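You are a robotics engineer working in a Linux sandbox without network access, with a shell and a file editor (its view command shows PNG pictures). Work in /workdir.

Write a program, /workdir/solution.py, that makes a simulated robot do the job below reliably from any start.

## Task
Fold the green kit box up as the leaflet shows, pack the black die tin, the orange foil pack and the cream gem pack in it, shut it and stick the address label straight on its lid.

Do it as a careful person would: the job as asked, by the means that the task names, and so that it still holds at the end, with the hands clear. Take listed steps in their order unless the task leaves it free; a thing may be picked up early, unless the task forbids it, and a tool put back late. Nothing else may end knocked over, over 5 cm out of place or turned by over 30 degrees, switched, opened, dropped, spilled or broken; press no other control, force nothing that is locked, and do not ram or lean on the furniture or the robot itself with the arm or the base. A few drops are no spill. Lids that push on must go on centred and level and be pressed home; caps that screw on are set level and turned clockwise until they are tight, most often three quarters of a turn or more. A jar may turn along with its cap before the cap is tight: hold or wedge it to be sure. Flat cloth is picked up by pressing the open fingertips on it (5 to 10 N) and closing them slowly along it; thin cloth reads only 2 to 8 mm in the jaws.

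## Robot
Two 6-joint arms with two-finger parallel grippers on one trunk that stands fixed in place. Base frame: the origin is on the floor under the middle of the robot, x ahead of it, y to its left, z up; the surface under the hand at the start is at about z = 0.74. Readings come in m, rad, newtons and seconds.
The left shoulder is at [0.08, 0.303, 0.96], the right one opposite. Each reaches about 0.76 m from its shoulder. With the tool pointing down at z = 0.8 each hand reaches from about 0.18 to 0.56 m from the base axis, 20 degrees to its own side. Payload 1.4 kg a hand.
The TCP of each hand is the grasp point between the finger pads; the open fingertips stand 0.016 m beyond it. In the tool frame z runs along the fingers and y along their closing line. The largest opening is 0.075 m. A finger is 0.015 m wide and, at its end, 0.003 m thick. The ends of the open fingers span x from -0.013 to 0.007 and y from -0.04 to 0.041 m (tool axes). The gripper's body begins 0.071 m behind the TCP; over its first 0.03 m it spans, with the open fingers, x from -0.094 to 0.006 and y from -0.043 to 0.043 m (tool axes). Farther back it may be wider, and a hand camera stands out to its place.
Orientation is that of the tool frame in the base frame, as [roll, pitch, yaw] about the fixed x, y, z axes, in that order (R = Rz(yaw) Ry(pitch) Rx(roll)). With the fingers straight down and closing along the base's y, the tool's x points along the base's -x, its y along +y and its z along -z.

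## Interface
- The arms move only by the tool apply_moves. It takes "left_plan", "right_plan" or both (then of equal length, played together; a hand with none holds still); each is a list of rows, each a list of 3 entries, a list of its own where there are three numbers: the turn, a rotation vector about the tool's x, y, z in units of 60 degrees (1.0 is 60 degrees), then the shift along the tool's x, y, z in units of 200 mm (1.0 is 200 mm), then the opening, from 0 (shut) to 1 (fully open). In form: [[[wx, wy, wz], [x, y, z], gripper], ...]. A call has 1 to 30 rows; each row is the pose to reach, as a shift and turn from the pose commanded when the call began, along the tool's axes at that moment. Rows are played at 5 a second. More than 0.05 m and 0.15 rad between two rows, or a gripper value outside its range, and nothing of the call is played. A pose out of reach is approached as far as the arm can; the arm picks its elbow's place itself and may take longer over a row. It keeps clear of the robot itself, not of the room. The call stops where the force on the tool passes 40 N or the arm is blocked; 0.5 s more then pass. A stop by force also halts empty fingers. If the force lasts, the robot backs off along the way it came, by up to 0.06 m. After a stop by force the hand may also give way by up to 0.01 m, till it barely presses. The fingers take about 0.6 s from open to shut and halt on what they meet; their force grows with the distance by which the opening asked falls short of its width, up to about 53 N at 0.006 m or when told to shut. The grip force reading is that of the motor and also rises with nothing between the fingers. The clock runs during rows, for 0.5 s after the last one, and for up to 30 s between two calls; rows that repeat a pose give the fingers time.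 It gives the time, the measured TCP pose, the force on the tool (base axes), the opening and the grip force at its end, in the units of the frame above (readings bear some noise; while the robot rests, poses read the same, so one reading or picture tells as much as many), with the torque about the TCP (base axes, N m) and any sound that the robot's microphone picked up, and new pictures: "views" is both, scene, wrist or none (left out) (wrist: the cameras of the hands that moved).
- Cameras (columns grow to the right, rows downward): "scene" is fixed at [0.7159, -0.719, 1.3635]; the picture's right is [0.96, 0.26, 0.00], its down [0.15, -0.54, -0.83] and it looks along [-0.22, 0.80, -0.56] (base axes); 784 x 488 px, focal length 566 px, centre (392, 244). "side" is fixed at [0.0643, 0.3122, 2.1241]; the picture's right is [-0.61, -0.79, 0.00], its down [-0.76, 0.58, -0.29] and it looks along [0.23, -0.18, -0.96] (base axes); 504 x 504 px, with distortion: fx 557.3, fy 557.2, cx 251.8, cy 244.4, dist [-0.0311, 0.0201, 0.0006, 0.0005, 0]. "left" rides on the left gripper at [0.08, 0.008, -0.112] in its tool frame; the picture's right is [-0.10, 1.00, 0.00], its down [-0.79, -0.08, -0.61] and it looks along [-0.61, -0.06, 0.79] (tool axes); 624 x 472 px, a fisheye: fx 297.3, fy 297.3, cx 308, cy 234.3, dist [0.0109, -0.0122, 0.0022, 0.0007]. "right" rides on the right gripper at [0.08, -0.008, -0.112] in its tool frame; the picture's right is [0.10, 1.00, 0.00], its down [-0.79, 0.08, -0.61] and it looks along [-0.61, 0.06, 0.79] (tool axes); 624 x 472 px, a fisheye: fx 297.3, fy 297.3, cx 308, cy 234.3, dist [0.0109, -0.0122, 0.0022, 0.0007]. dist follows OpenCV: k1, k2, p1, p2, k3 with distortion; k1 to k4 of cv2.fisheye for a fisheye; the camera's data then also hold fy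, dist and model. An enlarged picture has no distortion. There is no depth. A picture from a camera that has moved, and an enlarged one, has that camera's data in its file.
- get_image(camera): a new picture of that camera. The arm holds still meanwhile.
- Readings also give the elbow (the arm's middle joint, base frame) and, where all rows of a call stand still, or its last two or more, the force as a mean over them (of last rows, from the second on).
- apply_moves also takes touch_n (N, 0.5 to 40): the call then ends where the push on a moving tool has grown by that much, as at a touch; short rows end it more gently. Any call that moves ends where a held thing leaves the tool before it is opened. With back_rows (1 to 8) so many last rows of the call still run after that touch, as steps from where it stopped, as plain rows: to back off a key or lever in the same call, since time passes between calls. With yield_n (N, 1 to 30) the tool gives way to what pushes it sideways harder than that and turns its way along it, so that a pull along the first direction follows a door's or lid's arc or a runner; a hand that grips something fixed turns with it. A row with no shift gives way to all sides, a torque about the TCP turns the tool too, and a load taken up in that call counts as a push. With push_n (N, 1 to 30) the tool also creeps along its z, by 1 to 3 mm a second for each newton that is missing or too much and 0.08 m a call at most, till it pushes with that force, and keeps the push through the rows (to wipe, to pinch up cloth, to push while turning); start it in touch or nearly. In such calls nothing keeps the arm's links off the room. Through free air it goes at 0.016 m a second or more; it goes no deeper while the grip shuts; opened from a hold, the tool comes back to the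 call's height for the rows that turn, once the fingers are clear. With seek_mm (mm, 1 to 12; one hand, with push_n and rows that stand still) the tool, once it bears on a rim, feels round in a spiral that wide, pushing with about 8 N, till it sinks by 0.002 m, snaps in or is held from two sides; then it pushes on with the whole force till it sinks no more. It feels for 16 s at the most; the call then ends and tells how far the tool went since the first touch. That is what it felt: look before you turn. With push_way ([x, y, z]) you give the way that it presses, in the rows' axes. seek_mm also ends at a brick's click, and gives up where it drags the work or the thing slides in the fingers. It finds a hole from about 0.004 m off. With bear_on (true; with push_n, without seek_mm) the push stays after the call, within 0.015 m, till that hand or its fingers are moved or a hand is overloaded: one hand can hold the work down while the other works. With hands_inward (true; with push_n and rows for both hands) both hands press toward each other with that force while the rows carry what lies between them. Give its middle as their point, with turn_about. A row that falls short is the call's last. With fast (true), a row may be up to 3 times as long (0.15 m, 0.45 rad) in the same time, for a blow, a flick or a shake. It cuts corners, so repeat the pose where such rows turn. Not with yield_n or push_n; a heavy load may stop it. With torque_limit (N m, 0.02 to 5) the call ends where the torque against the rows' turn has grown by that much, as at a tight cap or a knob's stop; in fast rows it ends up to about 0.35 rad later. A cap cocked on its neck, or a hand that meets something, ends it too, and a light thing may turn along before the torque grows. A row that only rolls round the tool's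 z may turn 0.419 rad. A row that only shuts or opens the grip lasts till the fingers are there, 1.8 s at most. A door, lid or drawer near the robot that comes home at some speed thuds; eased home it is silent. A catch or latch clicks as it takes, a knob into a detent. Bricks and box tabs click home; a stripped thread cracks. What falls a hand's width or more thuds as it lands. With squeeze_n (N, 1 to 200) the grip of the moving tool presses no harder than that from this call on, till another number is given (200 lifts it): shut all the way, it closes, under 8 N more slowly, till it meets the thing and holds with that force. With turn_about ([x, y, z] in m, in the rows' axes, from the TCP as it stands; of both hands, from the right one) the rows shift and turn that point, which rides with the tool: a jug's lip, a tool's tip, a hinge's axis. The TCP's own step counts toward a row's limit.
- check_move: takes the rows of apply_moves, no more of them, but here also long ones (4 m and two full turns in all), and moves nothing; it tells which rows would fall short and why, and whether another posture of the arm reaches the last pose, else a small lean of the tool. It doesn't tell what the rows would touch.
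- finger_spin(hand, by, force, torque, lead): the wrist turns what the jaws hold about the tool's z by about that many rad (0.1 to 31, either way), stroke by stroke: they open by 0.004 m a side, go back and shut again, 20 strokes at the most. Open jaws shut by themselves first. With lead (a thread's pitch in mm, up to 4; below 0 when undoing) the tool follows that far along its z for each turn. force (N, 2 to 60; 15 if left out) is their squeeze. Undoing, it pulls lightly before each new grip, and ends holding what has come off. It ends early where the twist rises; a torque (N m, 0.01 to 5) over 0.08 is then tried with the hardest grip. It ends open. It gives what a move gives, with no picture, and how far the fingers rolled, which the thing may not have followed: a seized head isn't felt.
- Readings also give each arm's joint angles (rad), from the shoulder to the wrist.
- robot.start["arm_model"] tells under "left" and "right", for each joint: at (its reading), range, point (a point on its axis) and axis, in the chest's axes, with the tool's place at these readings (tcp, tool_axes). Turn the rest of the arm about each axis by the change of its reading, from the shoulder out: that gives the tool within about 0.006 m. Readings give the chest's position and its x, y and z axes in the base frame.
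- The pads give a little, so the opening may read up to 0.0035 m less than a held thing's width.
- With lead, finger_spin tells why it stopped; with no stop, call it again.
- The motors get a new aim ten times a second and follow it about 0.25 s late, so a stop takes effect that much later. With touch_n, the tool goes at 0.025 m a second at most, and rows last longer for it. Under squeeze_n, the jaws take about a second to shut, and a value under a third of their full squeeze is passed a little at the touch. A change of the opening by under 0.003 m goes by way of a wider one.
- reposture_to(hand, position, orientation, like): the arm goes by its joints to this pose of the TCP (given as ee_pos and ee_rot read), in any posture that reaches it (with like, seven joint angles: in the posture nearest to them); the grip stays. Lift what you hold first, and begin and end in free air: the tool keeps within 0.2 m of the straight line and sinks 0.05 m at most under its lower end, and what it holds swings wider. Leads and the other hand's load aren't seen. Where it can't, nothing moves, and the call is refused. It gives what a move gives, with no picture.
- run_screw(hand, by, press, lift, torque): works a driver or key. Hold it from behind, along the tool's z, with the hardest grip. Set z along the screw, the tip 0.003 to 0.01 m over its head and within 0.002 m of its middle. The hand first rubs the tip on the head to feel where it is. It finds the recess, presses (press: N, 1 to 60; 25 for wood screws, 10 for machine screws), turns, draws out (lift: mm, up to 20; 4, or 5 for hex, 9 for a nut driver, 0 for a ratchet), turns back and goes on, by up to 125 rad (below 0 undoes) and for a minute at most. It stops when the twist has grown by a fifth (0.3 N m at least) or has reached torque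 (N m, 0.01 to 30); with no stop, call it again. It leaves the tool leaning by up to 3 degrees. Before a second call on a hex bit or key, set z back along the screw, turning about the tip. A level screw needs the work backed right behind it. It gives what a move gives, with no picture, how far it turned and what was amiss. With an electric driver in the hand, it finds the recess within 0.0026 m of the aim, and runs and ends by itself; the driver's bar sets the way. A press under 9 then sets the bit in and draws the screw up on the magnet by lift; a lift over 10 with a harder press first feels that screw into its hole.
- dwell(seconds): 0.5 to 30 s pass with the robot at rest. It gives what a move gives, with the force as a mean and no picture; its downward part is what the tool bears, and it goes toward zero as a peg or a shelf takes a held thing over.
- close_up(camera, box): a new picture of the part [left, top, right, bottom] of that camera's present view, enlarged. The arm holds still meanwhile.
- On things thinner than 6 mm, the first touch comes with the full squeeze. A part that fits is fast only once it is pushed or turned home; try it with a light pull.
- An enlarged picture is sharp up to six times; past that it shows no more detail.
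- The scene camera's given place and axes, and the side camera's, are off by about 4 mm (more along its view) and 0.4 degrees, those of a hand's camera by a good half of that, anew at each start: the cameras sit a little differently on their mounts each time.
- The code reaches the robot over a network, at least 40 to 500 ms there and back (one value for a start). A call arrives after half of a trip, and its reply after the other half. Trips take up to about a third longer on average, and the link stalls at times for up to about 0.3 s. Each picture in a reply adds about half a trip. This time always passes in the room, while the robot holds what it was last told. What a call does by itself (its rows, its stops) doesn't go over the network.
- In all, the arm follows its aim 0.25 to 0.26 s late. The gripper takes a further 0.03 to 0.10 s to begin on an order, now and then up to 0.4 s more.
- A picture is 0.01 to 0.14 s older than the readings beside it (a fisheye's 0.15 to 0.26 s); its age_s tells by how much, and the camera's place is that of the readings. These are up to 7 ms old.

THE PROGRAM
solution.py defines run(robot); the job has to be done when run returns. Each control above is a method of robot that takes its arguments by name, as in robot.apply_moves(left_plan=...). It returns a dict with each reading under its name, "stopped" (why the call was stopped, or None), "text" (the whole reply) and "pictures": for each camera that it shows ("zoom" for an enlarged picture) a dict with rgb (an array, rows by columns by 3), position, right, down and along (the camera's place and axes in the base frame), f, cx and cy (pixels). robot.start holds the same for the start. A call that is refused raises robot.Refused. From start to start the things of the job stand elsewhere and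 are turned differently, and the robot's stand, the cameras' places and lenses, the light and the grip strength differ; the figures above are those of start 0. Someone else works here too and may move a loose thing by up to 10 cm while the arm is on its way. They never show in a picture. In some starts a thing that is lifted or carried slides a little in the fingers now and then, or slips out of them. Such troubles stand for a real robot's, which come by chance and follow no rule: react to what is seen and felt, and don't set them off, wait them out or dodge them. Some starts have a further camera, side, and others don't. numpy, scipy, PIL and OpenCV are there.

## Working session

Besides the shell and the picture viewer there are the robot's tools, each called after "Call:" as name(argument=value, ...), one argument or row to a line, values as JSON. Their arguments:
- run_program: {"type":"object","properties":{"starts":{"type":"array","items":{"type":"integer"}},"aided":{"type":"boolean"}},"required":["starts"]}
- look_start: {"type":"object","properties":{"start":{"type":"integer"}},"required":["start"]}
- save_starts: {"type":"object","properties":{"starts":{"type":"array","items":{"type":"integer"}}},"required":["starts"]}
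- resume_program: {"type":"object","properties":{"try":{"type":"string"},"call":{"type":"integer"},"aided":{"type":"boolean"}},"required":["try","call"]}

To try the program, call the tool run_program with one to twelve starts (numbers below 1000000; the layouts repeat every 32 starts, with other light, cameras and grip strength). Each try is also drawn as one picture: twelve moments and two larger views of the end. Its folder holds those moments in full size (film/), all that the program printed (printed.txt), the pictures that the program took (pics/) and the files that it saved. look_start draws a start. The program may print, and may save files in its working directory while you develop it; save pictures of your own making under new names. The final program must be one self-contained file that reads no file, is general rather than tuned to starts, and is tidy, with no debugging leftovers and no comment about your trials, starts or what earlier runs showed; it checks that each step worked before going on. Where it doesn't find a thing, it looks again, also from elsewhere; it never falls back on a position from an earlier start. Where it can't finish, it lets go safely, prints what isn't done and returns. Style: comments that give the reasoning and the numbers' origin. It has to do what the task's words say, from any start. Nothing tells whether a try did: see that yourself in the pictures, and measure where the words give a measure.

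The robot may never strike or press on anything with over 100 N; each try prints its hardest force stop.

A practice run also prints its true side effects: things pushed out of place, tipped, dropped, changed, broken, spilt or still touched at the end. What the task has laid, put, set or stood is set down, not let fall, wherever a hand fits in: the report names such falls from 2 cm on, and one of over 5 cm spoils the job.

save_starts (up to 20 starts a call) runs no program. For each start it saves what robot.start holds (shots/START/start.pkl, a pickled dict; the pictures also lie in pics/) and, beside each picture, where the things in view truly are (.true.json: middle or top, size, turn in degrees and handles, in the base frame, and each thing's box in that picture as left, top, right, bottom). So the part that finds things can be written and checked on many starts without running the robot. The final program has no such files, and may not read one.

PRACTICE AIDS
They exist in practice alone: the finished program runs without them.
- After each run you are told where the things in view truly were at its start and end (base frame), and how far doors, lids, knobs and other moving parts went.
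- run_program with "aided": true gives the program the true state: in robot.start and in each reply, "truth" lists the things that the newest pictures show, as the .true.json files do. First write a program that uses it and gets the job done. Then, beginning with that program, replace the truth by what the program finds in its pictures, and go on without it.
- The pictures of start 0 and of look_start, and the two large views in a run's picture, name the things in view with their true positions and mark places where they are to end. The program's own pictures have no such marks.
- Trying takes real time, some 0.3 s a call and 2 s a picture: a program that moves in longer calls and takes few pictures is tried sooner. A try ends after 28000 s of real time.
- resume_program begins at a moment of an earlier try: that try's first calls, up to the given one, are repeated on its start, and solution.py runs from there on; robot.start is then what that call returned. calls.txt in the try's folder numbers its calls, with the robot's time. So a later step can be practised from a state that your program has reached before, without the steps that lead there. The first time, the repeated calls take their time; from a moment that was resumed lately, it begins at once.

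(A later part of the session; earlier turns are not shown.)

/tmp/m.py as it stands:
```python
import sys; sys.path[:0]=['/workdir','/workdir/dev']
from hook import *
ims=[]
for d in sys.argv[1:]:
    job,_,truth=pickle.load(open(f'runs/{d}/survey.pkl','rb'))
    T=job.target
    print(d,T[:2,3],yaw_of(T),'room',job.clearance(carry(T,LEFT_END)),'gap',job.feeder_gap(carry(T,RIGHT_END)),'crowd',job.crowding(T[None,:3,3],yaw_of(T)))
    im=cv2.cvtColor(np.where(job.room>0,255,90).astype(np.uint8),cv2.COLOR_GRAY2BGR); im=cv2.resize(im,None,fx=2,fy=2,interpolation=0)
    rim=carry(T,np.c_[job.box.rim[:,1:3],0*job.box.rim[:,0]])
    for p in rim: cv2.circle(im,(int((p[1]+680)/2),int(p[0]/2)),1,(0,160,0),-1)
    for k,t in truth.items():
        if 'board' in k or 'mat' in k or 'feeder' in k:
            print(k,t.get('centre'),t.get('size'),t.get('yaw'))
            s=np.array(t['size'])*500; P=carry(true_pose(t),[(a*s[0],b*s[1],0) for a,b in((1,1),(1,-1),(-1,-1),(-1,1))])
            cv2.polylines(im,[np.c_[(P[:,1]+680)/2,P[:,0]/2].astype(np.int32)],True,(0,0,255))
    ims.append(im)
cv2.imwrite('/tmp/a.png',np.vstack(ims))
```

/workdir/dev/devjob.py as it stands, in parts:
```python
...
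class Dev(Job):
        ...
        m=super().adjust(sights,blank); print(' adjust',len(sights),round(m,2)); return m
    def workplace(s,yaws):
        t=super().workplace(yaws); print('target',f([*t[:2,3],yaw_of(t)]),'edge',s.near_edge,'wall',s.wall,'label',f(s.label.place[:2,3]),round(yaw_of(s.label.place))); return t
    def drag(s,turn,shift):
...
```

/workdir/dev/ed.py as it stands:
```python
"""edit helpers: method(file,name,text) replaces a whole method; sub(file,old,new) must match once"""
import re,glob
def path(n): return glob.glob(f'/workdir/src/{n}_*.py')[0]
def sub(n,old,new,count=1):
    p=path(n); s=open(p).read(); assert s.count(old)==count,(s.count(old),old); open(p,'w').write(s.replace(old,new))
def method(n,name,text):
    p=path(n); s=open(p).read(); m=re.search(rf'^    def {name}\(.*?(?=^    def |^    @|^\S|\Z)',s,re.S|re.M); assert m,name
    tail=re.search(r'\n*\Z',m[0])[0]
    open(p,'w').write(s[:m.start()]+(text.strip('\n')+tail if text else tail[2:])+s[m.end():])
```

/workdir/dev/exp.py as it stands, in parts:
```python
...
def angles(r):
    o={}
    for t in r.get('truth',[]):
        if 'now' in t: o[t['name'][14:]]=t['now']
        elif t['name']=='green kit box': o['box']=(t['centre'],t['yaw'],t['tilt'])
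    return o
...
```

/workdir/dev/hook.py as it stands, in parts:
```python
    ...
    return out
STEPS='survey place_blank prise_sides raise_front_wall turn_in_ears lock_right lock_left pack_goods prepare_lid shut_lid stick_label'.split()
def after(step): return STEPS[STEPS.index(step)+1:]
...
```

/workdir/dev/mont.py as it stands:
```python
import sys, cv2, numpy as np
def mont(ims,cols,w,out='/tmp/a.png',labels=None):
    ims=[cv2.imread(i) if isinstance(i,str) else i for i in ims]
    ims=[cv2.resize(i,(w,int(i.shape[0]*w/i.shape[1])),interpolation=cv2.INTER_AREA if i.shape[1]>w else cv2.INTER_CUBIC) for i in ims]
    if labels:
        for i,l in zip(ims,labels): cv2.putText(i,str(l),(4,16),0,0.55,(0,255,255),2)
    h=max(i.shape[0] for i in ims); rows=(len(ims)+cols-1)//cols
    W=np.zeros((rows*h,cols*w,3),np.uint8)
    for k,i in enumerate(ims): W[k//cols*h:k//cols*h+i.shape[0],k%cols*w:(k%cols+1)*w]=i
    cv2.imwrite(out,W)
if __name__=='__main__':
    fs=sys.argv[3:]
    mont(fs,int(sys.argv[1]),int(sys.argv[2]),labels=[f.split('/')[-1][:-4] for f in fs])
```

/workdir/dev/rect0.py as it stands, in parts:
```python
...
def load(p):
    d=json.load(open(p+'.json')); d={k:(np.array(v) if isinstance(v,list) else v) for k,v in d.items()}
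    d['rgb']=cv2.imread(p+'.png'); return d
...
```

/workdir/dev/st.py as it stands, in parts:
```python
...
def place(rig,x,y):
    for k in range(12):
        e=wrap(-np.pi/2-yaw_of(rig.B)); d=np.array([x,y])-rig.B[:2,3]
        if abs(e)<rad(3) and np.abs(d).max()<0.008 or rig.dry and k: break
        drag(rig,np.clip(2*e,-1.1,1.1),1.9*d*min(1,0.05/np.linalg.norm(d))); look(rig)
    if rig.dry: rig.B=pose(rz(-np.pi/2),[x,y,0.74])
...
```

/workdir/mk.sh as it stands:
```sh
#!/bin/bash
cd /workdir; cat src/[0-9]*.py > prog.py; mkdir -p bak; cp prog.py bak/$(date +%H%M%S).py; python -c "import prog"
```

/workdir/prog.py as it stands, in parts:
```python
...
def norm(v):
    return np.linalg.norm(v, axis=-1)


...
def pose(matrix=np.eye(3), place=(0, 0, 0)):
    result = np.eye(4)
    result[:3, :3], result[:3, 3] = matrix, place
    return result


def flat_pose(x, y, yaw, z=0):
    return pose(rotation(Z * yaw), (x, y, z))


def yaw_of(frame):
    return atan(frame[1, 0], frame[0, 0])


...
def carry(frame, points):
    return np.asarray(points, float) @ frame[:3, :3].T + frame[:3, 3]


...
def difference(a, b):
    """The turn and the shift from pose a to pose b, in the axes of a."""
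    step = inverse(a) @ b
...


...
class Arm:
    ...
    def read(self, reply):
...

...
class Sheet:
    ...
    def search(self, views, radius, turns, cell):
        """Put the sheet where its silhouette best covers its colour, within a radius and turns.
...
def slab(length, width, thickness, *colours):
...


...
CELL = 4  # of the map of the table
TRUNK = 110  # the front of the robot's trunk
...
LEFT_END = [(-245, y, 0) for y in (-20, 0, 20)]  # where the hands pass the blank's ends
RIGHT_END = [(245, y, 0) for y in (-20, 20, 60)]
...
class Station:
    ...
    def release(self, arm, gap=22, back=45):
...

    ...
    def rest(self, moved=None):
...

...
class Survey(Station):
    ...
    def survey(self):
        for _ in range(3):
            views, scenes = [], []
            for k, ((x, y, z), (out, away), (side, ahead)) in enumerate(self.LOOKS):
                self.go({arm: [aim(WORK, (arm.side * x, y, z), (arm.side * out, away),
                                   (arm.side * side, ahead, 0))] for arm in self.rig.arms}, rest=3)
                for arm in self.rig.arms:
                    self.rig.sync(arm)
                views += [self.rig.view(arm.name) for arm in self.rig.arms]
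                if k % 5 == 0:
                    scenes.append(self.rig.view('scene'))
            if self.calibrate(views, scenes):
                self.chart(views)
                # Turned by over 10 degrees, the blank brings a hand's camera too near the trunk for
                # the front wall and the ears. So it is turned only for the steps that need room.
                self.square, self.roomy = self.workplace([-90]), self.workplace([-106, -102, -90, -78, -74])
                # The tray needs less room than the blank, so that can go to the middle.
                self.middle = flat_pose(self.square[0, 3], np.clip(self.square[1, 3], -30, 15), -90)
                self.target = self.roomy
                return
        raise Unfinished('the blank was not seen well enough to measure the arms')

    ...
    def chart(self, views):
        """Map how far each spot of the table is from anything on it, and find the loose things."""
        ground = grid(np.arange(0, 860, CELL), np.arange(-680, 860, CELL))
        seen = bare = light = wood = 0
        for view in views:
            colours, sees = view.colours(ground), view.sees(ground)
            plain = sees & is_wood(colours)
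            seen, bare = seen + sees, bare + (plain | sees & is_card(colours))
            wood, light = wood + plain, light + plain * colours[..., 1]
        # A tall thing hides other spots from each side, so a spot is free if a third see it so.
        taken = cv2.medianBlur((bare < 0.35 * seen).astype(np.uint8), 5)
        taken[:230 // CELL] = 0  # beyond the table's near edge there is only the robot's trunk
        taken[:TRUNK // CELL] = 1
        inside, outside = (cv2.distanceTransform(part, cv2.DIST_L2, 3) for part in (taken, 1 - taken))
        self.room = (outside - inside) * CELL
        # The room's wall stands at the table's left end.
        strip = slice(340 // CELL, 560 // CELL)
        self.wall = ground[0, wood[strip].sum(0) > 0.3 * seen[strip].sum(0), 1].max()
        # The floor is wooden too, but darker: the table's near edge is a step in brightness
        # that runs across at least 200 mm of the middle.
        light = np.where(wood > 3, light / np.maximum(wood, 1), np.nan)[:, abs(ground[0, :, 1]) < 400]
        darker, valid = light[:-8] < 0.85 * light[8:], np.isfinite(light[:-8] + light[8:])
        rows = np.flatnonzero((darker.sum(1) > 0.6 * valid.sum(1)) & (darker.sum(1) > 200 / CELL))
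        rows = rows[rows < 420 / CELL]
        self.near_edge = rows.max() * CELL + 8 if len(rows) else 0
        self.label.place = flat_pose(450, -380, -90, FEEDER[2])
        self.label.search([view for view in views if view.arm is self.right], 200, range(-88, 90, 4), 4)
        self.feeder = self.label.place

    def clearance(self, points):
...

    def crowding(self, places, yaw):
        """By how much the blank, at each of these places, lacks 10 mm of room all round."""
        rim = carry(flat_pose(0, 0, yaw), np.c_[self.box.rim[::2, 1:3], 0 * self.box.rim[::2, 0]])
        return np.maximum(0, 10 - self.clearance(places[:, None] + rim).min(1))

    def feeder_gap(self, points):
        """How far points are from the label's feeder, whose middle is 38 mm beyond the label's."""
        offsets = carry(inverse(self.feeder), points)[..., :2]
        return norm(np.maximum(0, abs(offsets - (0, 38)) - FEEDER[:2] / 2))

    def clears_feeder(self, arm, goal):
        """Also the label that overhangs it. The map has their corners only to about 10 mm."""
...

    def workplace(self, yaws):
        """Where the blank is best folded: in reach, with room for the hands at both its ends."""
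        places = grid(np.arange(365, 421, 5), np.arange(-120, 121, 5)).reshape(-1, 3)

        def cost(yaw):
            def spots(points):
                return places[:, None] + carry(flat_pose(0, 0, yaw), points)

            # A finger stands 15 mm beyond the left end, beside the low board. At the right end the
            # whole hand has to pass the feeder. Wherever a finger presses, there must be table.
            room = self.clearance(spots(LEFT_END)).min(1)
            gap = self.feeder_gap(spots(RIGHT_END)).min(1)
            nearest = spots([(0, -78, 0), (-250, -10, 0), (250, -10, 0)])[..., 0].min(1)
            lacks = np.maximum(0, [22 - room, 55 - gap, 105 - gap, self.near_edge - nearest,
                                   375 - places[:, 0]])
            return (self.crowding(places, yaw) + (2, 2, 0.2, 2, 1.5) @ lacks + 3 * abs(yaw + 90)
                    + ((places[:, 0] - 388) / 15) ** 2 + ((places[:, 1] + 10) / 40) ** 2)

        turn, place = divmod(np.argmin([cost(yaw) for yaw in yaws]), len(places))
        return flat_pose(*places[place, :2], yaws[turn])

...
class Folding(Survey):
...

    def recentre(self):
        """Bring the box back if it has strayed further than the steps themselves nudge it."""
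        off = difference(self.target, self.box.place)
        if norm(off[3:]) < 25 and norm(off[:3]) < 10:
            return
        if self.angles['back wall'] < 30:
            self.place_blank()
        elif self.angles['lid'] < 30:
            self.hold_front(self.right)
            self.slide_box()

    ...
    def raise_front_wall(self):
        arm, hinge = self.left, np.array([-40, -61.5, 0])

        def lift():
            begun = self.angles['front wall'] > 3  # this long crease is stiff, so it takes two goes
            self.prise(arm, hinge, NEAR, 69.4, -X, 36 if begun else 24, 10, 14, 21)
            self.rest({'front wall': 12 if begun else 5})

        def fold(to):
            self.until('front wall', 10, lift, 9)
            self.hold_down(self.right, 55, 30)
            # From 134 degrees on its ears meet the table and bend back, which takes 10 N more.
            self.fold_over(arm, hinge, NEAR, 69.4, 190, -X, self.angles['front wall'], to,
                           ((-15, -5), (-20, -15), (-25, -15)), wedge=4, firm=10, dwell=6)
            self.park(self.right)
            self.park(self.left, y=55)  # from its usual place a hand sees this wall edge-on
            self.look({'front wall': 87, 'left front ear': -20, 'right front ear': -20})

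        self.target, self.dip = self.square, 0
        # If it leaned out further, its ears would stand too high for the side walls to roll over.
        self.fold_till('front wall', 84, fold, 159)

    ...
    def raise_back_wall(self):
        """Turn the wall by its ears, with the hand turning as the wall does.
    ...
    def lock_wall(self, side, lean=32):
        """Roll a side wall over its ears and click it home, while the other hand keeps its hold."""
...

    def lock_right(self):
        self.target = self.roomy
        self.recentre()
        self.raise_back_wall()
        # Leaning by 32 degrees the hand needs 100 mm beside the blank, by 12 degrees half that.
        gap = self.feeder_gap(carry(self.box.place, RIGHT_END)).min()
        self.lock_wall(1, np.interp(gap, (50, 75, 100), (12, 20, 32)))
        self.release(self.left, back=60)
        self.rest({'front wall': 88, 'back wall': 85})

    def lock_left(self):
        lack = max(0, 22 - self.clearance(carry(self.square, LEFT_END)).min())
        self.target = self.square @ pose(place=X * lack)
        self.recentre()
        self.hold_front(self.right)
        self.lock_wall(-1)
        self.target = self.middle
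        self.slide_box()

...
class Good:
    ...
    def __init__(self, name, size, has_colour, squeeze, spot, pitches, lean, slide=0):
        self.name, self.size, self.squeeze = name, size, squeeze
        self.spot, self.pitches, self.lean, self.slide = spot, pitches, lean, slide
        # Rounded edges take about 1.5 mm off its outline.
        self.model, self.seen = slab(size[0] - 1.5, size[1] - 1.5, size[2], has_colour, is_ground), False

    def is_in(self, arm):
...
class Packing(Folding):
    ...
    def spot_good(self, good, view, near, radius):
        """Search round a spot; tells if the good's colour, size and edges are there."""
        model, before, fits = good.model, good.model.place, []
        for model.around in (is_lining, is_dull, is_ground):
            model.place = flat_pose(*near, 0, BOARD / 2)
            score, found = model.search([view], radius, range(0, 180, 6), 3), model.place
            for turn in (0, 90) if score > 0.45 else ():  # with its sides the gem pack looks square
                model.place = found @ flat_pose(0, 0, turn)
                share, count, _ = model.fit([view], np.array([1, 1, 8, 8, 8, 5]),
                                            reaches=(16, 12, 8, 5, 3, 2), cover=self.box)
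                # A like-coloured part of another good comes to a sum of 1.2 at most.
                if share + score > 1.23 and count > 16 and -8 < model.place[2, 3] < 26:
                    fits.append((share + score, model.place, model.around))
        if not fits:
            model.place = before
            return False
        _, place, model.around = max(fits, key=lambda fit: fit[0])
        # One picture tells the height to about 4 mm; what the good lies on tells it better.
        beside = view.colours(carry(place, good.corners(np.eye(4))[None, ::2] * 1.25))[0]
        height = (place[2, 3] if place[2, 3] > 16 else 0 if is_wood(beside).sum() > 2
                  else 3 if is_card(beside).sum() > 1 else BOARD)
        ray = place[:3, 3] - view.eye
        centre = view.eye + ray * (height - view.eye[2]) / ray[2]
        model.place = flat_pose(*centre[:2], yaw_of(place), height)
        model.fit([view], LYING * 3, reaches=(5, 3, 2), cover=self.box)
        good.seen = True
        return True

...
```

```bash
cd /workdir; sed -i 's/T=job.target/T=job.square/' /tmp/m.py; python /tmp/m.py 106_start123 106_start91; python - <<'E'
import cv2,numpy as np,glob
a=cv2.imread('/tmp/a.png')
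ims=[]
for f in sorted(glob.glob('/workdir/runs/106_start80/pics/*left*')):
    n=int(f.split('/')[-1][:3])
    if f.endswith('png'): ims.append((n,f))
print([ (n,f.split('/')[-1]) for n,f in ims[-18:]])
E
grep -n "get_image" runs/106_start80/calls.txt | tail -22 | cut -c1-120; grep -n "def is_wood" -A12 src/3_see.py; grep -n "def is_ground\|def is_dull\|def is_lining\|def is_tin" -A7 src/3_see.py
```

```text
106_start123 [405. 120.] -90.0 room [-3.8 -3.8  3.8] gap [ 96.5  92.2 104. ] crowd [40.1]
label feeder [0.459, -0.288, 0.777] [0.12, 0.118, 0.075] -115.0
kit goods board [0.404, 0.425, 0.744] [0.15, 0.3, 0.009] 177.0
106_start91 [390.  20.] -90.0 room [26.7 24.6 22.9] gap [38.3  2.9  3.8] crowd [0.]
label feeder [0.459, -0.288, 0.777] [0.12, 0.118, 0.075] -115.0
[(315, '315_left.png'), (333, '333_left.png'), (341, '341_left.png'), (347, '347_left.png'), (350, '350_left.png'), (355, '355_left.png'), (361, '361_left.png'), (365, '365_left.png'), (368, '368_left.png'), (371, '371_left.png'), (374, '374_left.png'), (377, '377_left.png'), (380, '380_left.png'), (383, '383_left.png'), (387, '387_left.png'), (390, '390_left.png'), (395, '395_left.png'), (400, '400_left.png')]
312:312 475.6 s get_image
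316:316 481.0 s get_image
319:319 484.9 s get_image
324:324 490.4 s get_image
330:330 500.0 s get_image
333:333 503.7 s get_image
336:336 507.1 s get_image
339:339 510.9 s get_image
342:342 515.1 s get_image
345:345 518.9 s get_image
348:348 522.9 s get_image
351:351 526.7 s get_image
354:354 530.5 s get_image
357:357 538.2 s get_image
358:358 538.3 s get_image
359:359 538.5 s get_image
362:362 541.5 s get_image
363:363 541.6 s get_image
364:364 541.8 s get_image
367:367 545.0 s get_image
368:368 545.2 s get_image
369:369 545.3 s get_image
17:def is_wood(colours):
18-    over_red, over_blue = tints(colours)
19-    return (over_red > -0.3) & (over_red < -0.05) & (over_blue > 0.16) & (over_blue < 0.45)
20-
21-
22-def is_label(colours):
23-    over_red, over_blue = tints(colours)
24-    return (abs(over_red) < 0.13) & (abs(over_blue) < 0.14) & (colours[..., 2] > 110)
25-
26-
27-def is_ground(colours):
28-    """What the goods may lie on: card, the table or the teal board."""
29-    return is_card(colours) | (colours[..., 1] > 65) & (is_wood(colours) | (tints(colours)[0] > -0.03))
27:def is_ground(colours):
28-    """What the goods may lie on: card, the table or the teal board."""
29-    return is_card(colours) | (colours[..., 1] > 65) & (is_wood(colours) | (tints(colours)[0] > -0.03))
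30-
31-
32:def is_dull(colours):
33-    """Card, board and deep shade: all but the table, whose tint the cream pack has in some lights."""
34-    return (tints(colours)[0] > -0.03) | (colours[..., 0] < 45)
35-
36-
37:def is_lining(colours):
38-    """The inside of the box, down to its darkest corner."""
39-    return is_card(colours) | (tints(colours)[0] > 0.1)
40-
41-
42:def is_tin(colours):
43-    # Its black may glare as bright as the table, so it is told mostly by its size.
44-    return (tints(colours)[0] > -0.4) | (colours[..., 0] < 90)
45-
46-
47-def is_foil(colours):
48-    return (tints(colours)[0] < -0.12) & (colours[..., 0] > 45) & ~is_wood(colours)
49-
```

View /tmp/a.png

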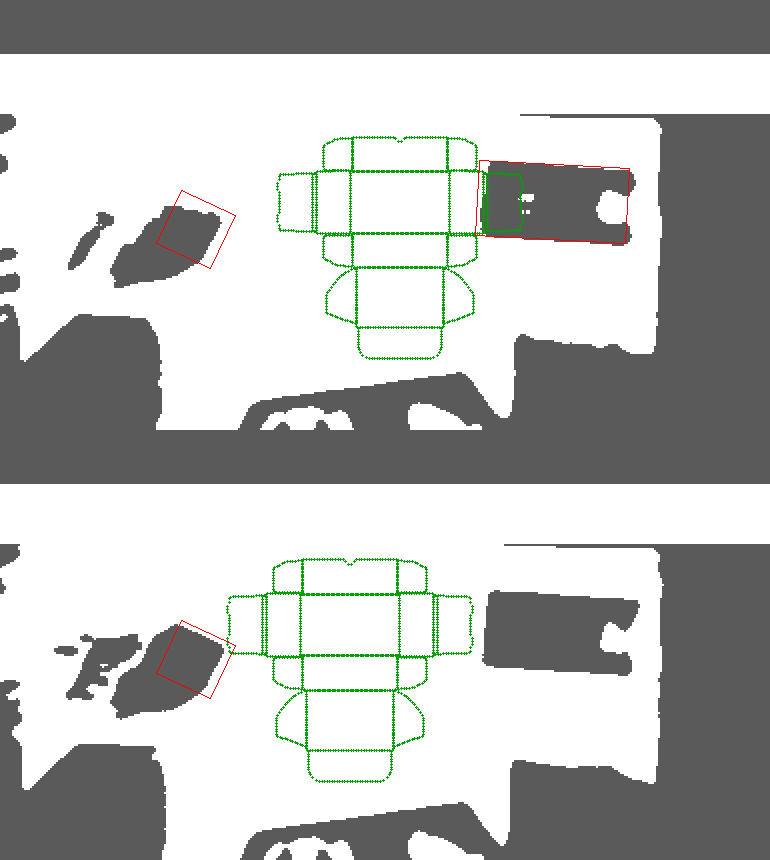

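```bash
cd /workdir/runs/106_start80/pics; python /workdir/dev/mont.py 2 624 347_left.png 350_left.png 361_left.png 365_left.png
```

```text
(no output)
```

View /tmp/a.png

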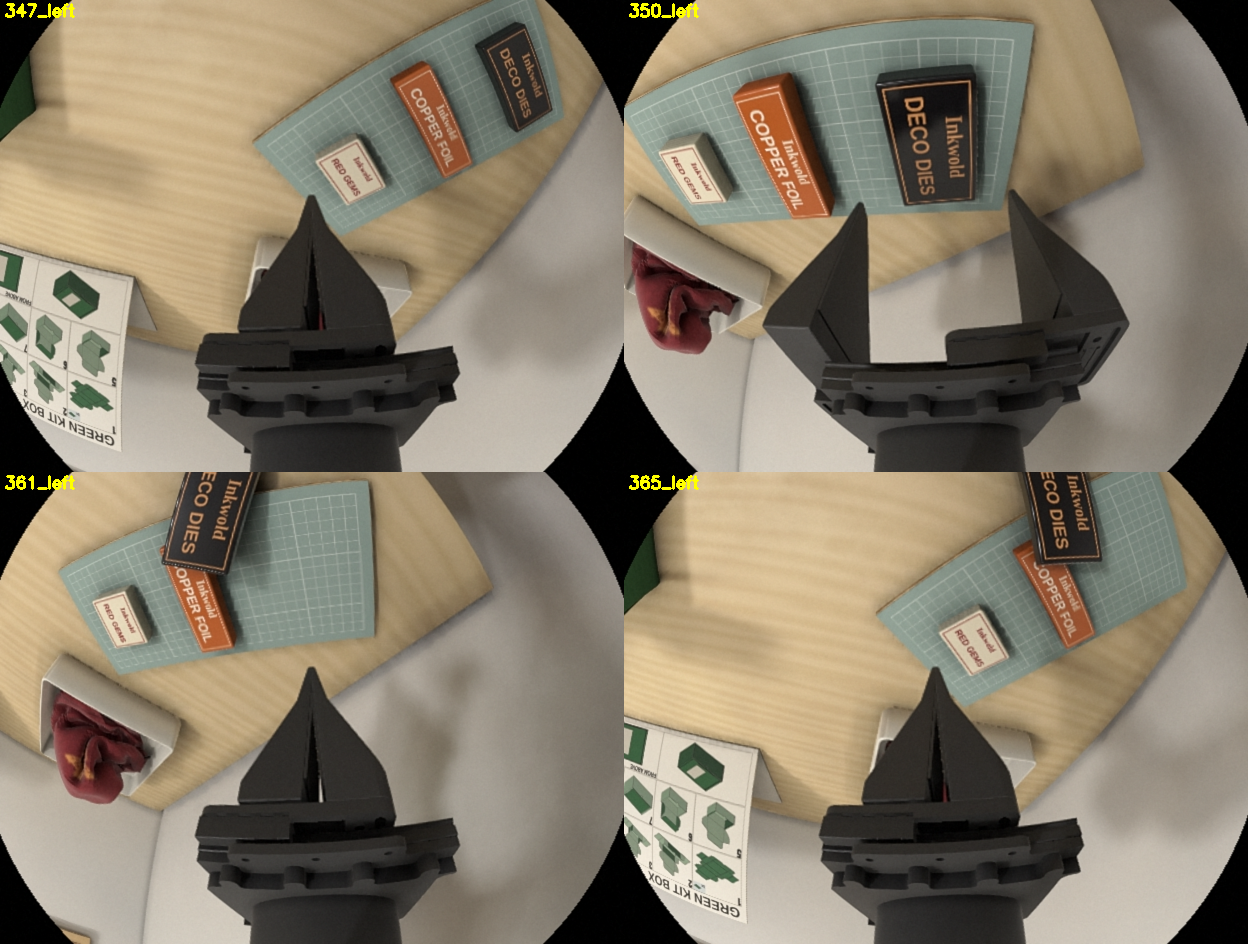

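```bash
cd /workdir; sed -n '/== lock_left/,/== pack/p' runs/106_start112/log.txt | head -24 | cut -c1-200; echo; grep -h "in_hand" runs/106_*/log.txt runs/104_*/log.txt | cut -c1-150 | head -70; grep -h " spot" runs/106_*/log.txt runs/104_*/log.txt | grep -v inbox | grep True | awk '{print $6,$7,$8,$9,$10}' | grep -v ",9.0," | head -30; ls runs/106_start112/pics | grep left | sed -n '50,70p' | tr '\n' ' '
```

```text
== lock_left call 304 t 551
  . 306 find_good L (-409,35,135) e(0.4,2.6,2.2) r0 F(2,-3,-1) w0.0
 spot 308 die tin False (0.0,0.0,0.0,0.0)  err (-313,-606,-9.0) -56.0
  . 309 find_good L (-319,-72,135) e(-2.2,0.2,-0.7) r0 F(-0,3,-0) w0.0
 spot 311 die tin False (0.0,0.0,0.0,0.0)  err (-313,-606,-9.0) -56.0
  . 312 find_good L (-522,-88,135) e(-1.5,2.7,1.6) r0 F(3,-3,0) w0.0
 spot 314 die tin True (328,603,9.0,54)  err (15,-2.6,-0.0) -1.9
  . 315 pick L (-582,-63,62) e(1.3,-1.5,1.7) r0 F(1,-0,2) w73.6
 spot 317 die tin True (318,602,9.0,54)  err (4.8,-4.0,0.0) -2.2
  . 318 pick L (-581,-73,12) e(0.1,-1,1.5) r0 F(1,0,2) w73.6
  . 319 pick L (-581,-73,12) e(0.3,-0.5,1.4) r0 F(3,-2,2) w51.3
  . 320 lay L (-581,-73,38) e(0.2,-0.2,-2.3) r0 F(0,1,-4) w51.3
 in_hand 322 (0.1,1.0,-0.0,0.8,-0.2,0.9) (0.1,1.0,-0.0,0.8,-0.2,0.9) pitch 17 err (8.1,-5.5,2.0) -1.2
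  . 323 lay L (28,-9.8,98) e(3.2,-1.9,-0.2) r0 F(-4,-3,-1) w51.3
 in_hand 325 (0.0,-0.4,0.1,9.1,-0.1,-1.8) (0.0,0.0,0.0,0.0,0.0,0.0) pitch 17 err (-6.1,-21,-1.8) -1.8
  . 326 lay L (28,-15,31) e(-0.9,-3.2,1.5) r0 F(0,-1,1) w51.3
  . 327 lay L (28,-15,12) e(-1.9,-0.1,0.4) r1 F(-2,-4,1) w51.3
  . 328 lay L (28,-15,12) e(-1.6,-0.1,0.6) r1 F(-0,-0,0) w57.2
  . 329 lay L (28,-9.8,108) e(-2,2.5,-1.4) r0 F(1,0,-2) w57.2
  . 330 find_good L (25,-20,125) e(-2.1,0.6,-1.2) r1 F(3,3,-0) w0.0
 look 334 0.72 806 (393,20,-89) err (-1.6,12,-7.8) Rinner 87/90 Lwalltop 85/89
 spot 334 die tin True (378,-9.8,3.0,90) inbox(29,-16,3.0,-1.2) err (-7.5,-17,-0.0) -2.8
  . 335 find_good L (-409,43,135) e(0.5,-0.6,-0.3) r1 F(1,-4,-1) w0.0
 spot 337 foil pack True (396,539,9.0,51)  err (8.1,-8.7,0.0) -1.7

 in_hand 322 (0.1,1.0,-0.0,0.8,-0.2,0.9) (0.1,1.0,-0.0,0.8,-0.2,0.9) pitch 17 err (8.1,-5.5,2.0) -1.2
 in_hand 325 (0.0,-0.4,0.1,9.1,-0.1,-1.8) (0.0,0.0,0.0,0.0,0.0,0.0) pitch 17 err (-6.1,-21,-1.8) -1.8
 in_hand 345 (0.1,0.6,0.1,0.4,-0.4,0.6) (0.1,0.6,0.1,0.4,-0.4,0.6) pitch 17 err (7.7,-9.7,1.7) -2.0
 in_hand 348 (0.1,0.1,0.0,-2.7,-0.2,0.9) (0.1,0.1,0.0,-2.7,-0.2,0.9) pitch 17 err (-7.1,-9.5,0.0) -2.0
 in_hand 368 (0.0,2.6,0.1,-2.1,-0.3,0.5) (0.0,2.6,0.1,-2.1,-0.3,0.5) pitch 10 err (5.6,-12,0.7) -1.5
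 in_hand 372 (0.0,-2.5,0.1,-0.8,-0.2,1.6) (0.0,-2.5,0.1,-0.8,-0.2,1.6) pitch 8 err (-5.0,-12,0.8) -1.7
  . 492 label_in_hand R (21,7,145) e(-1.1,0.8,-0.4) r1 F(1,-1,2) w0.2
  . 493 label_in_hand L (-125,5,150) e(-1.6,-1.1,1.8) r7 F(1,-7,-1) w0.0
 in_hand 299 (0.0,0.1,0.1,2.3,-0.2,0.8) (0.0,0.1,0.1,2.3,-0.2,0.8) pitch 16 err (-23,6.8,1.5) 1.5
 in_hand 303 (0.0,2.5,0.2,5.0,-0.1,-0.9) (0.0,0.0,0.0,0.0,0.0,0.0) pitch 16 err (-12,-2.1,1.2) 1.0
 in_hand 326 (0.1,0.0,0.1,1.3,-0.2,1.4) (0.1,0.0,0.1,1.3,-0.2,1.4) pitch 16 err (-22,5.6,1.3) 0.7
 in_hand 330 (0.0,0.8,0.1,1.1,-0.1,0.4) (0.0,0.0,0.0,0.0,0.0,0.0) pitch 16 err (-12,3.2,2.6) 1.4
 in_hand 353 (0.1,0.6,-0.0,0.5,-0.2,0.5) (0.1,0.6,-0.0,0.5,-0.2,0.5) pitch 8 err (-20,4.9,0.7) 1.2
 in_hand 356 (0.0,-2.2,-0.0,-0.0,-0.2,0.5) (0.0,-2.2,-0.0,-0.0,-0.2,0.5) pitch 6 err (-14,4.3,0.2) 1.5
  . 460 label_in_hand R (21,7,145) e(-0.6,1.2,0) r1 F(-0,1,1) w0.2
  . 461 label_in_hand L (-125,5,150) e(0.5,0.3,0.5) r0 F(-2,-4,-1) w0.0
 in_hand 303 (0.0,2.2,-0.1,0.3,0.0,0.4) (0.0,2.2,-0.1,0.3,0.0,0.4) pitch 18 err (-2.8,8.0,1.0) 0.7
 in_hand 306 (-0.0,0.7,-0.1,6.9,0.1,-0.7) (0.0,0.0,0.0,0.0,0.0,0.0) pitch 18 err (4.7,-1.9,0.7) 0.5
 in_hand 326 (-0.0,1.3,0.0,-0.0,0.0,0.6) (-0.0,1.3,0.0,-0.0,0.0,0.6) pitch 17 err (-1.4,7.1,1.4) 0.7
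 in_hand 329 (-0.0,0.2,-0.0,-0.5,-0.0,0.6) (-0.0,0.2,-0.0,-0.5,-0.0,0.6) pitch 17 err (3.7,5.8,2.6) 0.8
 in_hand 349 (0.0,-1.1,-0.0,1.0,-0.0,0.8) (0.0,-1.1,-0.0,1.0,-0.0,0.8) pitch 7 err (0.2,7.2,0.6) 1.2
 in_hand 353 (0.0,-1.6,-0.1,0.2,-0.1,-0.3) (0.0,-1.6,-0.1,0.2,-0.1,-0.3) pitch 5 err (2.8,5.2,2.0) 0.9
  . 457 label_in_hand R (21,7,144) e(-0.4,1.2,-0.2) r0 F(-0,0,3) w0.3
  . 458 label_in_hand L (-125,5,150) e(0.3,0.7,-0.1) r1 F(-2,-5,-1) w0.0
 in_hand 362 (0.1,0.3,0.1,-0.0,-0.2,-0.9) (0.1,0.3,0.1,-0.0,-0.2,-0.9) pitch 16 err (-8.8,-6.3,0.5) -1.2
 in_hand 366 (0.0,-0.9,0.0,0.9,0.0,-1.3) (0.0,0.0,0.0,0.0,0.0,0.0) pitch 16 err (-12,-6.5,0.1) -0.2
 in_hand 389 (0.1,-0.4,0.1,1.6,-0.2,-0.1) (0.1,-0.4,0.1,1.6,-0.2,-0.1) pitch 15 err (-9.6,-2.7,0.5) -0.8
 in_hand 393 (0.0,0.9,0.1,0.0,-0.1,0.5) (0.0,0.0,0.0,0.0,0.0,0.0) pitch 15 err (-13,-5.4,2.1) -0.7
 in_hand 416 (0.0,2.1,0.0,0.8,-0.2,-0.4) (0.0,2.1,0.0,0.8,-0.2,-0.4) pitch 10 err (-8.9,-3.1,-0.2) -0.4
 in_hand 419 (0.0,-1.2,-0.0,-0.3,-0.1,0.6) (0.0,-1.2,-0.0,-0.3,-0.1,0.6) pitch 9 err (-13,-4.0,1.8) -1.0
  . 551 label_in_hand R (21,7,144) e(-0.5,0.9,-1) r1 F(-0,-1,2) w0.2
  . 552 label_in_hand L (-125,5,150) e(-0.5,1.8,-0.5) r0 F(0,0,-0) w0.0
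 in_hand 352 (-0.1,-0.4,0.0,7.0,-0.0,-0.4) (0.0,0.0,0.0,0.0,0.0,0.0) pitch 16 err (19,-0.4,-0.1) -1.4
 in_hand 356 (0.0,-0.3,-0.0,8.8,0.0,-0.3) (0.0,0.0,0.0,0.0,0.0,0.0) pitch 16 err (13,-22,0.0) -1.1
 in_hand 382 (0.1,-0.4,0.2,-2.5,-0.3,1.1) (0.0,0.0,0.0,0.0,0.0,0.0) pitch 16 err (20,-5.5,1.0) -1.0
 in_hand 385 (0.1,0.7,0.3,0.2,-0.3,1.7) (0.0,0.0,0.0,0.0,0.0,0.0) pitch 16 err (13,-6.4,2.1) -1.4
 in_hand 415 (-0.0,0.8,0.1,-0.8,-0.1,-0.3) (-0.0,0.8,0.1,-0.8,-0.1,-0.3) pitch 9 err (19,-5.9,-0.5) -2.1
 in_hand 418 (0.0,-1.0,0.1,-0.5,-0.3,1.0) (0.0,-1.0,0.1,-0.5,-0.3,1.0) pitch 8 err (15,-7.1,1.7) -1.5
  . 522 label_in_hand R (21,7,145) e(0.4,-0.9,-0.1) r0 F(0,-1,2) w0.2
  . 523 label_in_hand L (-125,5,150) e(1.5,-0.7,-0.4) r0 F(-1,-4,-1) w0.0
 in_hand 295 (-0.0,0.5,-0.0,0.8,-0.0,1.6) (0.0,0.0,0.0,0.0,0.0,0.0) pitch 16 err (-4.8,6.3,2.8) 0.3
 in_hand 298 (0.0,1.3,0.1,1.8,-0.1,1.6) (0.0,0.0,0.0,0.0,0.0,0.0) pitch 16 err (1.1,1.2,0.8) 0.4
 in_hand 318 (-0.1,1.9,-0.1,0.4,0.1,0.8) (-0.1,1.9,-0.1,0.4,0.1,0.8) pitch 18 err (-3.3,5.0,1.6) 0.3
 in_hand 321 (-0.0,0.3,-0.1,-0.8,0.1,0.8) (-0.0,0.3,-0.1,-0.8,0.1,0.8) pitch 18 err (0.9,2.3,1.7) 0.3
 in_hand 341 (-0.0,-1.0,-0.0,-0.6,0.1,0.5) (-0.0,-1.0,-0.0,-0.6,0.1,0.5) pitch 7 err (-3.2,7.2,1.2) 0.7
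 in_hand 345 (0.0,-0.6,-0.0,-0.1,0.0,0.1) (0.0,-0.6,-0.0,-0.1,0.0,0.1) pitch 6 err (1.2,3.2,0.7) 0.3
  . 457 label_in_hand R (21,7,145) e(-0.9,0.9,1.7) r1 F(0,-0,2) w0.3
  . 458 label_in_hand L (-125,5,150) e(-0.7,0.2,1.5) r0 F(-0,-6,-2) w0.0
 in_hand 301 (-0.0,-1.9,-0.1,6.0,0.1,-1.0) (0.0,0.0,0.0,0.0,0.0,0.0) pitch 16 err (-7.2,5.9,0.6) -0.6
 in_hand 305 (-0.0,-1.0,-0.0,2.0,0.0,0.0) (0.0,0.0,0.0,0.0,0.0,0.0) pitch 16 err (-5.0,-15,1.1) -1.1
 in_hand 325 (0.0,0.1,0.1,-0.9,-0.1,0.4) (0.0,0.1,0.1,-0.9,-0.1,0.4) pitch 16 err (-0.7,-5.4,0.8) -0.8
 in_hand 329 (0.0,0.5,0.1,-0.4,-0.1,0.4) (0.0,0.5,0.1,-0.4,-0.1,0.4) pitch 16 err (-6.0,-4.8,1.3) -1.1
 in_hand 349 (0.1,1.9,-0.0,0.6,-0.2,0.3) (0.1,1.9,-0.0,0.6,-0.2,0.3) pitch 10 err (0.2,-4.2,0.5) -1.4
 in_hand 352 (0.0,-2.0,-0.0,-0.0,-0.1,0.7) (0.0,0.0,0.0,0.0,0.0,0.0) pitch 10 err (-4.4,-5.2,1.0) -0.8
  . 456 label_in_hand R (21,7,144) e(-0.5,0.6,0.8) r0 F(1,-1,3) w0.3
  . 457 label_in_hand L (-125,5,150) e(-1.2,-0.4,0.1) r0 F(-1,-4,-1) w0.0
 in_hand 324 (-0.0,7.0,-0.1,-1.4,0.3,-1.7) (0.0,0.0,0.0,0.0,0.0,0.0) pitch 16 err (6.9,-12,10) -1.5
 in_hand 361 (-0.0,-0.2,-0.1,0.9,0.2,-1.0) (-0.0,-0.2,-0.1,0.9,0.2,-1.0) pitch 16 err (-9.7,0.5,1.3) -0.9
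 in_hand 364 (-0.0,4.3,-0.1,7.0,0.2,-1.0) (0.0,0.0,0.0,0.0,0.0,0.0) pitch 16 err (-14,-9.9,-1.0) -1.1
 in_hand 384 (-0.1,0.4,-0.1,-0.1,0.3,0.1) (-0.1,0.4,-0.1,-0.1,0.3,0.1) pitch 16 err (-10,0.9,0.8) -0.3
 in_hand 387 (-0.0,0.0,-0.0,-0.6,0.2,0.7) (-0.0,0.0,-0.0,-0.6,0.2,0.7) pitch 16 err (-14,-1.4,0.9) -1.0
 in_hand 410 (0.0,-0.8,-0.1,-2.0,0.3,-0.0) (0.0,-0.8,-0.1,-2.0,0.3,-0.0) pitch 7 err (-11,3.6,0.9) -0.0
 in_hand 414 (0.0,-1.6,-0.0,0.5,0.1,-0.4) (0.0,-1.6,-0.0,0.5,0.1,-0.4) pitch 6 err (-13,-2.0,0.7) -0.2
  . 518 label_in_hand R (21,7,145) e(1.2,0.6,-0.2) r1 F(-0,-4,-0) w0.3
  . 519 label_in_hand L (-125,5,150) e(-0.6,0.9,0.9) r0 F(-0,-4,-0) w0.0
 in_hand 345 (-0.1,0.5,-0.3,7.1,0.4,0.2) (0.0,0.0,0.0,0.0,0.0,0.0) pitch 16 err (1.1,-1.6,0.6) -0.1
 in_hand 348 (-0.0,0.6,-0.2,9.7,0.4,-1.0) (0.0,0.0,0.0,0.0,0.0,0.0) pitch 16 err (0.7,-2.9,-0.3) -0.0
 in_hand 368 (-0.0,-1.6,-0.1,3.2,0.1,-0.9) (0.0,0.0,0.0,0.0,0.0,0.0) pitch 16 err (2.2,-1.8,-0.4) 0.4
 in_hand 371 (-0.1,1.8,-0.3,0.8,0.4,0.6) (0.0,0.0,0.0,0.0,0.0,0.0) pitch 16 err (0.8,0.1,0.2) -0.1
 in_hand 391 (0.0,-0.6,-0.1,1.1,0.1,-0.5) (0.0,0.0,0.0,0.0,0.0,0.0) pitch 12 err (4.2,1.0,0.2) 0.2
(321,595,20,55) err (7.9,-11,11) -1.4 
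203_left.png 216_left.json 216_left.png 229_left.json 229_left.png 239_left.json 239_left.png 249_left.json 249_left.png 257_left.json 257_left.png 280_left.json 280_left.png 287_left.json 287_left.png 294_left.json 294_left.png 300_left.json 300_left.png 307_left.json 307_left.png 
```

```bash
cd /workdir; cat > /tmp/v.py <<'E'
import sys; sys.path[:0]=['/workdir','/workdir/dev']
import re,glob,cv2,numpy as np
def pic(run,call):
    calls=[int(l.split()[0]) for l in open(f'runs/{run}/calls.txt') if 'get_image' in l]
    fs=sorted(glob.glob(f'runs/{run}/pics/*.png')); fs=[f for f in fs if not f.split('/')[-1].startswith('000')]
    return fs[calls.index(call)]
out=[]
for run in ('106_start80','106_start112'):
    c=[int(m) for m in re.findall(r'in_hand (\d+)',open(f'runs/{run}/log.txt').read())][0]
    f=pic(run,c); print(f); out.append(cv2.imread(f))
cv2.imwrite('/tmp/a.png',np.hstack(out))
E
python /tmp/v.py
```

```text
runs/106_start80/pics/355_left.png
runs/106_start112/pics/358_left.png
```

View /tmp/a.png

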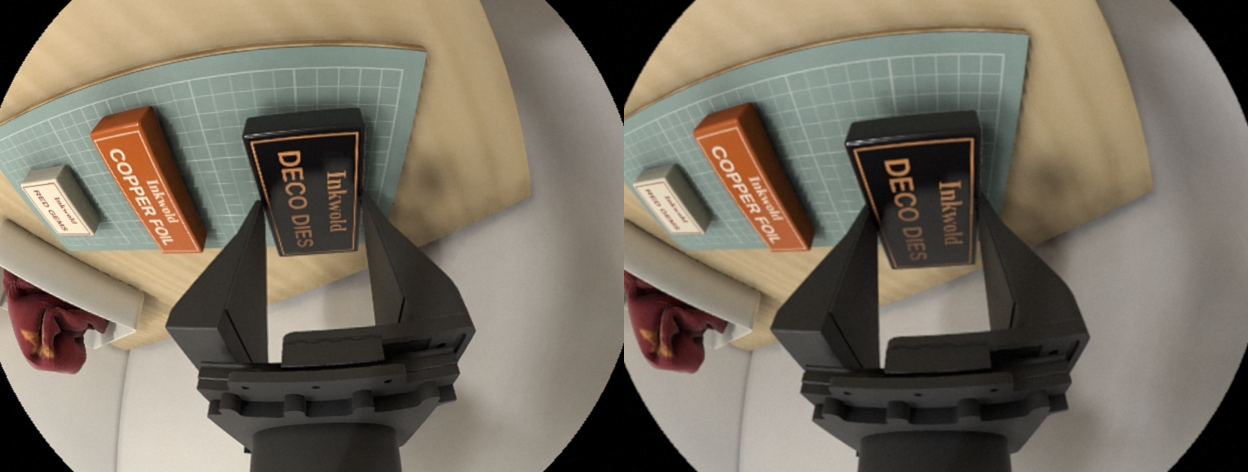

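```bash
cd /workdir; cp -r src bak/src_106; cat > /tmp/e.py <<'E'
import sys; sys.path[:0]=['/workdir/dev']
from ed import *
sub(6,'''        self.model, self.seen = slab(size[0] - 1.5, size[1] - 1.5, size[2], has_colour, is_ground), False
''','''        self.model = slab(size[0] - 1.5, size[1] - 1.5, size[2], has_colour, is_ground)
        self.seen, self.grasp = False, None
''')
sub(6,'''        # One picture tells the height to about 4 mm; what the good lies on tells it better.
''','''        # One picture tells the height only to about 10 mm; what the good lies on tells it better.
        # On another good it can lie only once it has been carried.
''')
sub(6,"height = (place[2, 3] if place[2, 3] > 16 else","height = (place[2, 3] if good.grasp and place[2, 3] > 16 else")
sub(4,'''        taken[:230 // CELL] = 0''','''        taken = cv2.morphologyEx(taken, cv2.MORPH_CLOSE, np.ones((9, 9)))  # glare leaves holes in things
        taken[:230 // CELL] = 0''')
sub(4,'''                # Turned by over 10 degrees, the blank brings a hand's camera too near the trunk for
                # the front wall and the ears. So it is turned only for the steps that need room.
                self.square, self.roomy = self.workplace([-90]), self.workplace([-106, -102, -90, -78, -74])
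                # The tray needs less room than the blank, so that can go to the middle.
                self.middle = flat_pose(self.square[0, 3], np.clip(self.square[1, 3], -30, 15), -90)
                self.target = self.roomy
''','''                self.target = self.workplace([-106, -102, -90, -78, -74], 2)
''')
method(4,'crowding','''
    def crowding(self, places, yaw):
        """By how much the blank, at each of these places, lacks 10 mm of room all round.

        Once it is prised up, the last 35 mm of its left end pass over the board.
        """
        x, y = self.box.rim[::2, 1:3].T
        x = np.maximum(x, -241 + 35 * (self.angles['left inner wall'] > 10))
        rim = carry(flat_pose(0, 0, yaw), np.c_[x, y, 0 * x])
        return np.maximum(0, 10 - self.clearance(places[:, None] + rim).min(1))
''')
sub(4,'''    def workplace(self, yaws):
        """Where the blank is best folded: in reach, with room for the hands at both its ends."""
''','''    def workplace(self, yaws, left_need):
        """Where the blank is best folded: in reach, with room for the hands at both its ends.

        Left_need is the cost of each mm that the hand lacks at the left end.
        """
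''')
sub(4,'''            return (self.crowding(places, yaw) + (2, 2, 0.2, 2, 1.5) @ lacks + 3 * abs(yaw + 90)
''','''            return (2 * self.crowding(places, yaw) + (left_need, 2, 0.2, 2, 1.5) @ lacks + 3 * abs(yaw + 90)
''')
sub(5,'''        self.target, self.dip = self.square, 0
''','''        # From here on the blank lies square, or the hands' cameras would come too near the trunk.
        # Its left end needs no room till that is locked, and the tray so little that it can go
        # to the middle.
        self.target, self.dip = self.workplace([-90], 0.5), 0
        self.middle = flat_pose(self.target[0, 3], np.clip(self.target[1, 3], -30, 15), -90)
''')
sub(5,'''    def recentre(self):
        """Bring the box back if it has strayed further than the steps themselves nudge it."""
        off = difference(self.target, self.box.place)
        if norm(off[3:]) < 25 and norm(off[:3]) < 10:
''','''    def recentre(self, cramped=False):
        """Bring the box back if it lacks room, or has strayed further than the steps nudge it."""
        off = difference(self.target, self.box.place)
        if norm(off[3:]) < 25 and norm(off[:3]) < 10 and not cramped:
''')
method(5,'lock_right','''
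    def lock_right(self):
        def gap():
            return self.feeder_gap(carry(self.box.place, RIGHT_END)).min()

        # Leaning by 32 degrees the hand needs 100 mm beside the blank, by 12 degrees half that.
        self.recentre(gap() < 47)
        self.raise_back_wall()
        self.lock_wall(1, np.interp(gap(), (50, 75, 100), (12, 20, 32)))
        self.release(self.left, back=60)
        self.rest({'front wall': 88, 'back wall': 85})
''')
sub(5,'''        lack = max(0, 22 - self.clearance(carry(self.square, LEFT_END)).min())
        self.target = self.square @ pose(place=X * lack)
        self.recentre()
''','''        def lack(place):
            return 22 - self.clearance(carry(place, LEFT_END)).min()

        self.target = self.target @ pose(place=X * max(0, lack(self.target)))
        self.recentre(lack(self.box.place) > 10)
''')
E
python /tmp/e.py; ./mk.sh; awk 'length>110{print FILENAME": "FNR": "length}' src/*; grep -n "square\b\|roomy" src/* | grep -v '#'; sed -i 's/def workplace(s,yaws):/def workplace(s,*yaws):/; s/super().workplace(yaws)/super().workplace(*yaws)/' dev/devjob.py
cat > /tmp/s.py <<'E'
import sys,glob,re; sys.path[:0]=['/workdir','/workdir/dev','/tmp']
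from hook import *
L=[]
for f in sorted(glob.glob('runs/*/survey.pkl')):
    m=re.search(r'runs/(\d+)_start(\d+)',f)
    if int(m[1])>=98: L.append((int(m[2])%32,f))
for k,f in sorted(L):
    job,_,truth=pickle.load(open(f,'rb'))
    if not hasattr(job,'near_edge'): job.near_edge=0
    old=getattr(job,'roomy',job.target); osq=getattr(job,'square',job.target)
    taken=(job.room<=0).astype(np.uint8); taken[:230//CELL]=0
    taken=cv2.morphologyEx(taken, cv2.MORPH_CLOSE, np.ones((9, 9))); taken[:230//CELL]=0; taken[:TRUNK//CELL]=1
    inside, outside = (cv2.distanceTransform(part, cv2.DIST_L2, 3) for part in (taken, 1 - taken)); job.room=(outside-inside)*CELL
    ro=job.workplace([-106,-102,-90,-78,-74],2); job.angles['left inner wall']=14; sq=job.workplace([-90],.5)
    g=lambda T:(*T[:2,3].astype(int).tolist(),round(yaw_of(T)),int(job.feeder_gap(carry(T,RIGHT_END)).min()),int(job.clearance(carry(T,LEFT_END)).min()))
    if norm(old[:2,3]-ro[:2,3])>8 or norm(osq[:2,3]-sq[:2,3])>8 or norm(ro[:2,3]-sq[:2,3])>0: print(k,f[5:-11],'old',g(old),g(osq),'new',g(ro),g(sq))
E
python /tmp/s.py
```

```text
Traceback (most recent call last):
  File "/tmp/s.py", line 16, in <module>
    if norm(old[:2,3]-ro[:2,3])>8 or norm(osq[:2,3]-sq[:2,3])>8 or norm(ro[:2,3]-sq[:2,3])>0: print(k,f[5:-11],'old',g(old),g(osq),'new',g(ro),g(sq))
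            ~~~^^^^^^
IndexError: too many indices for array: array is 1-dimensional, but 2 were indexed
```

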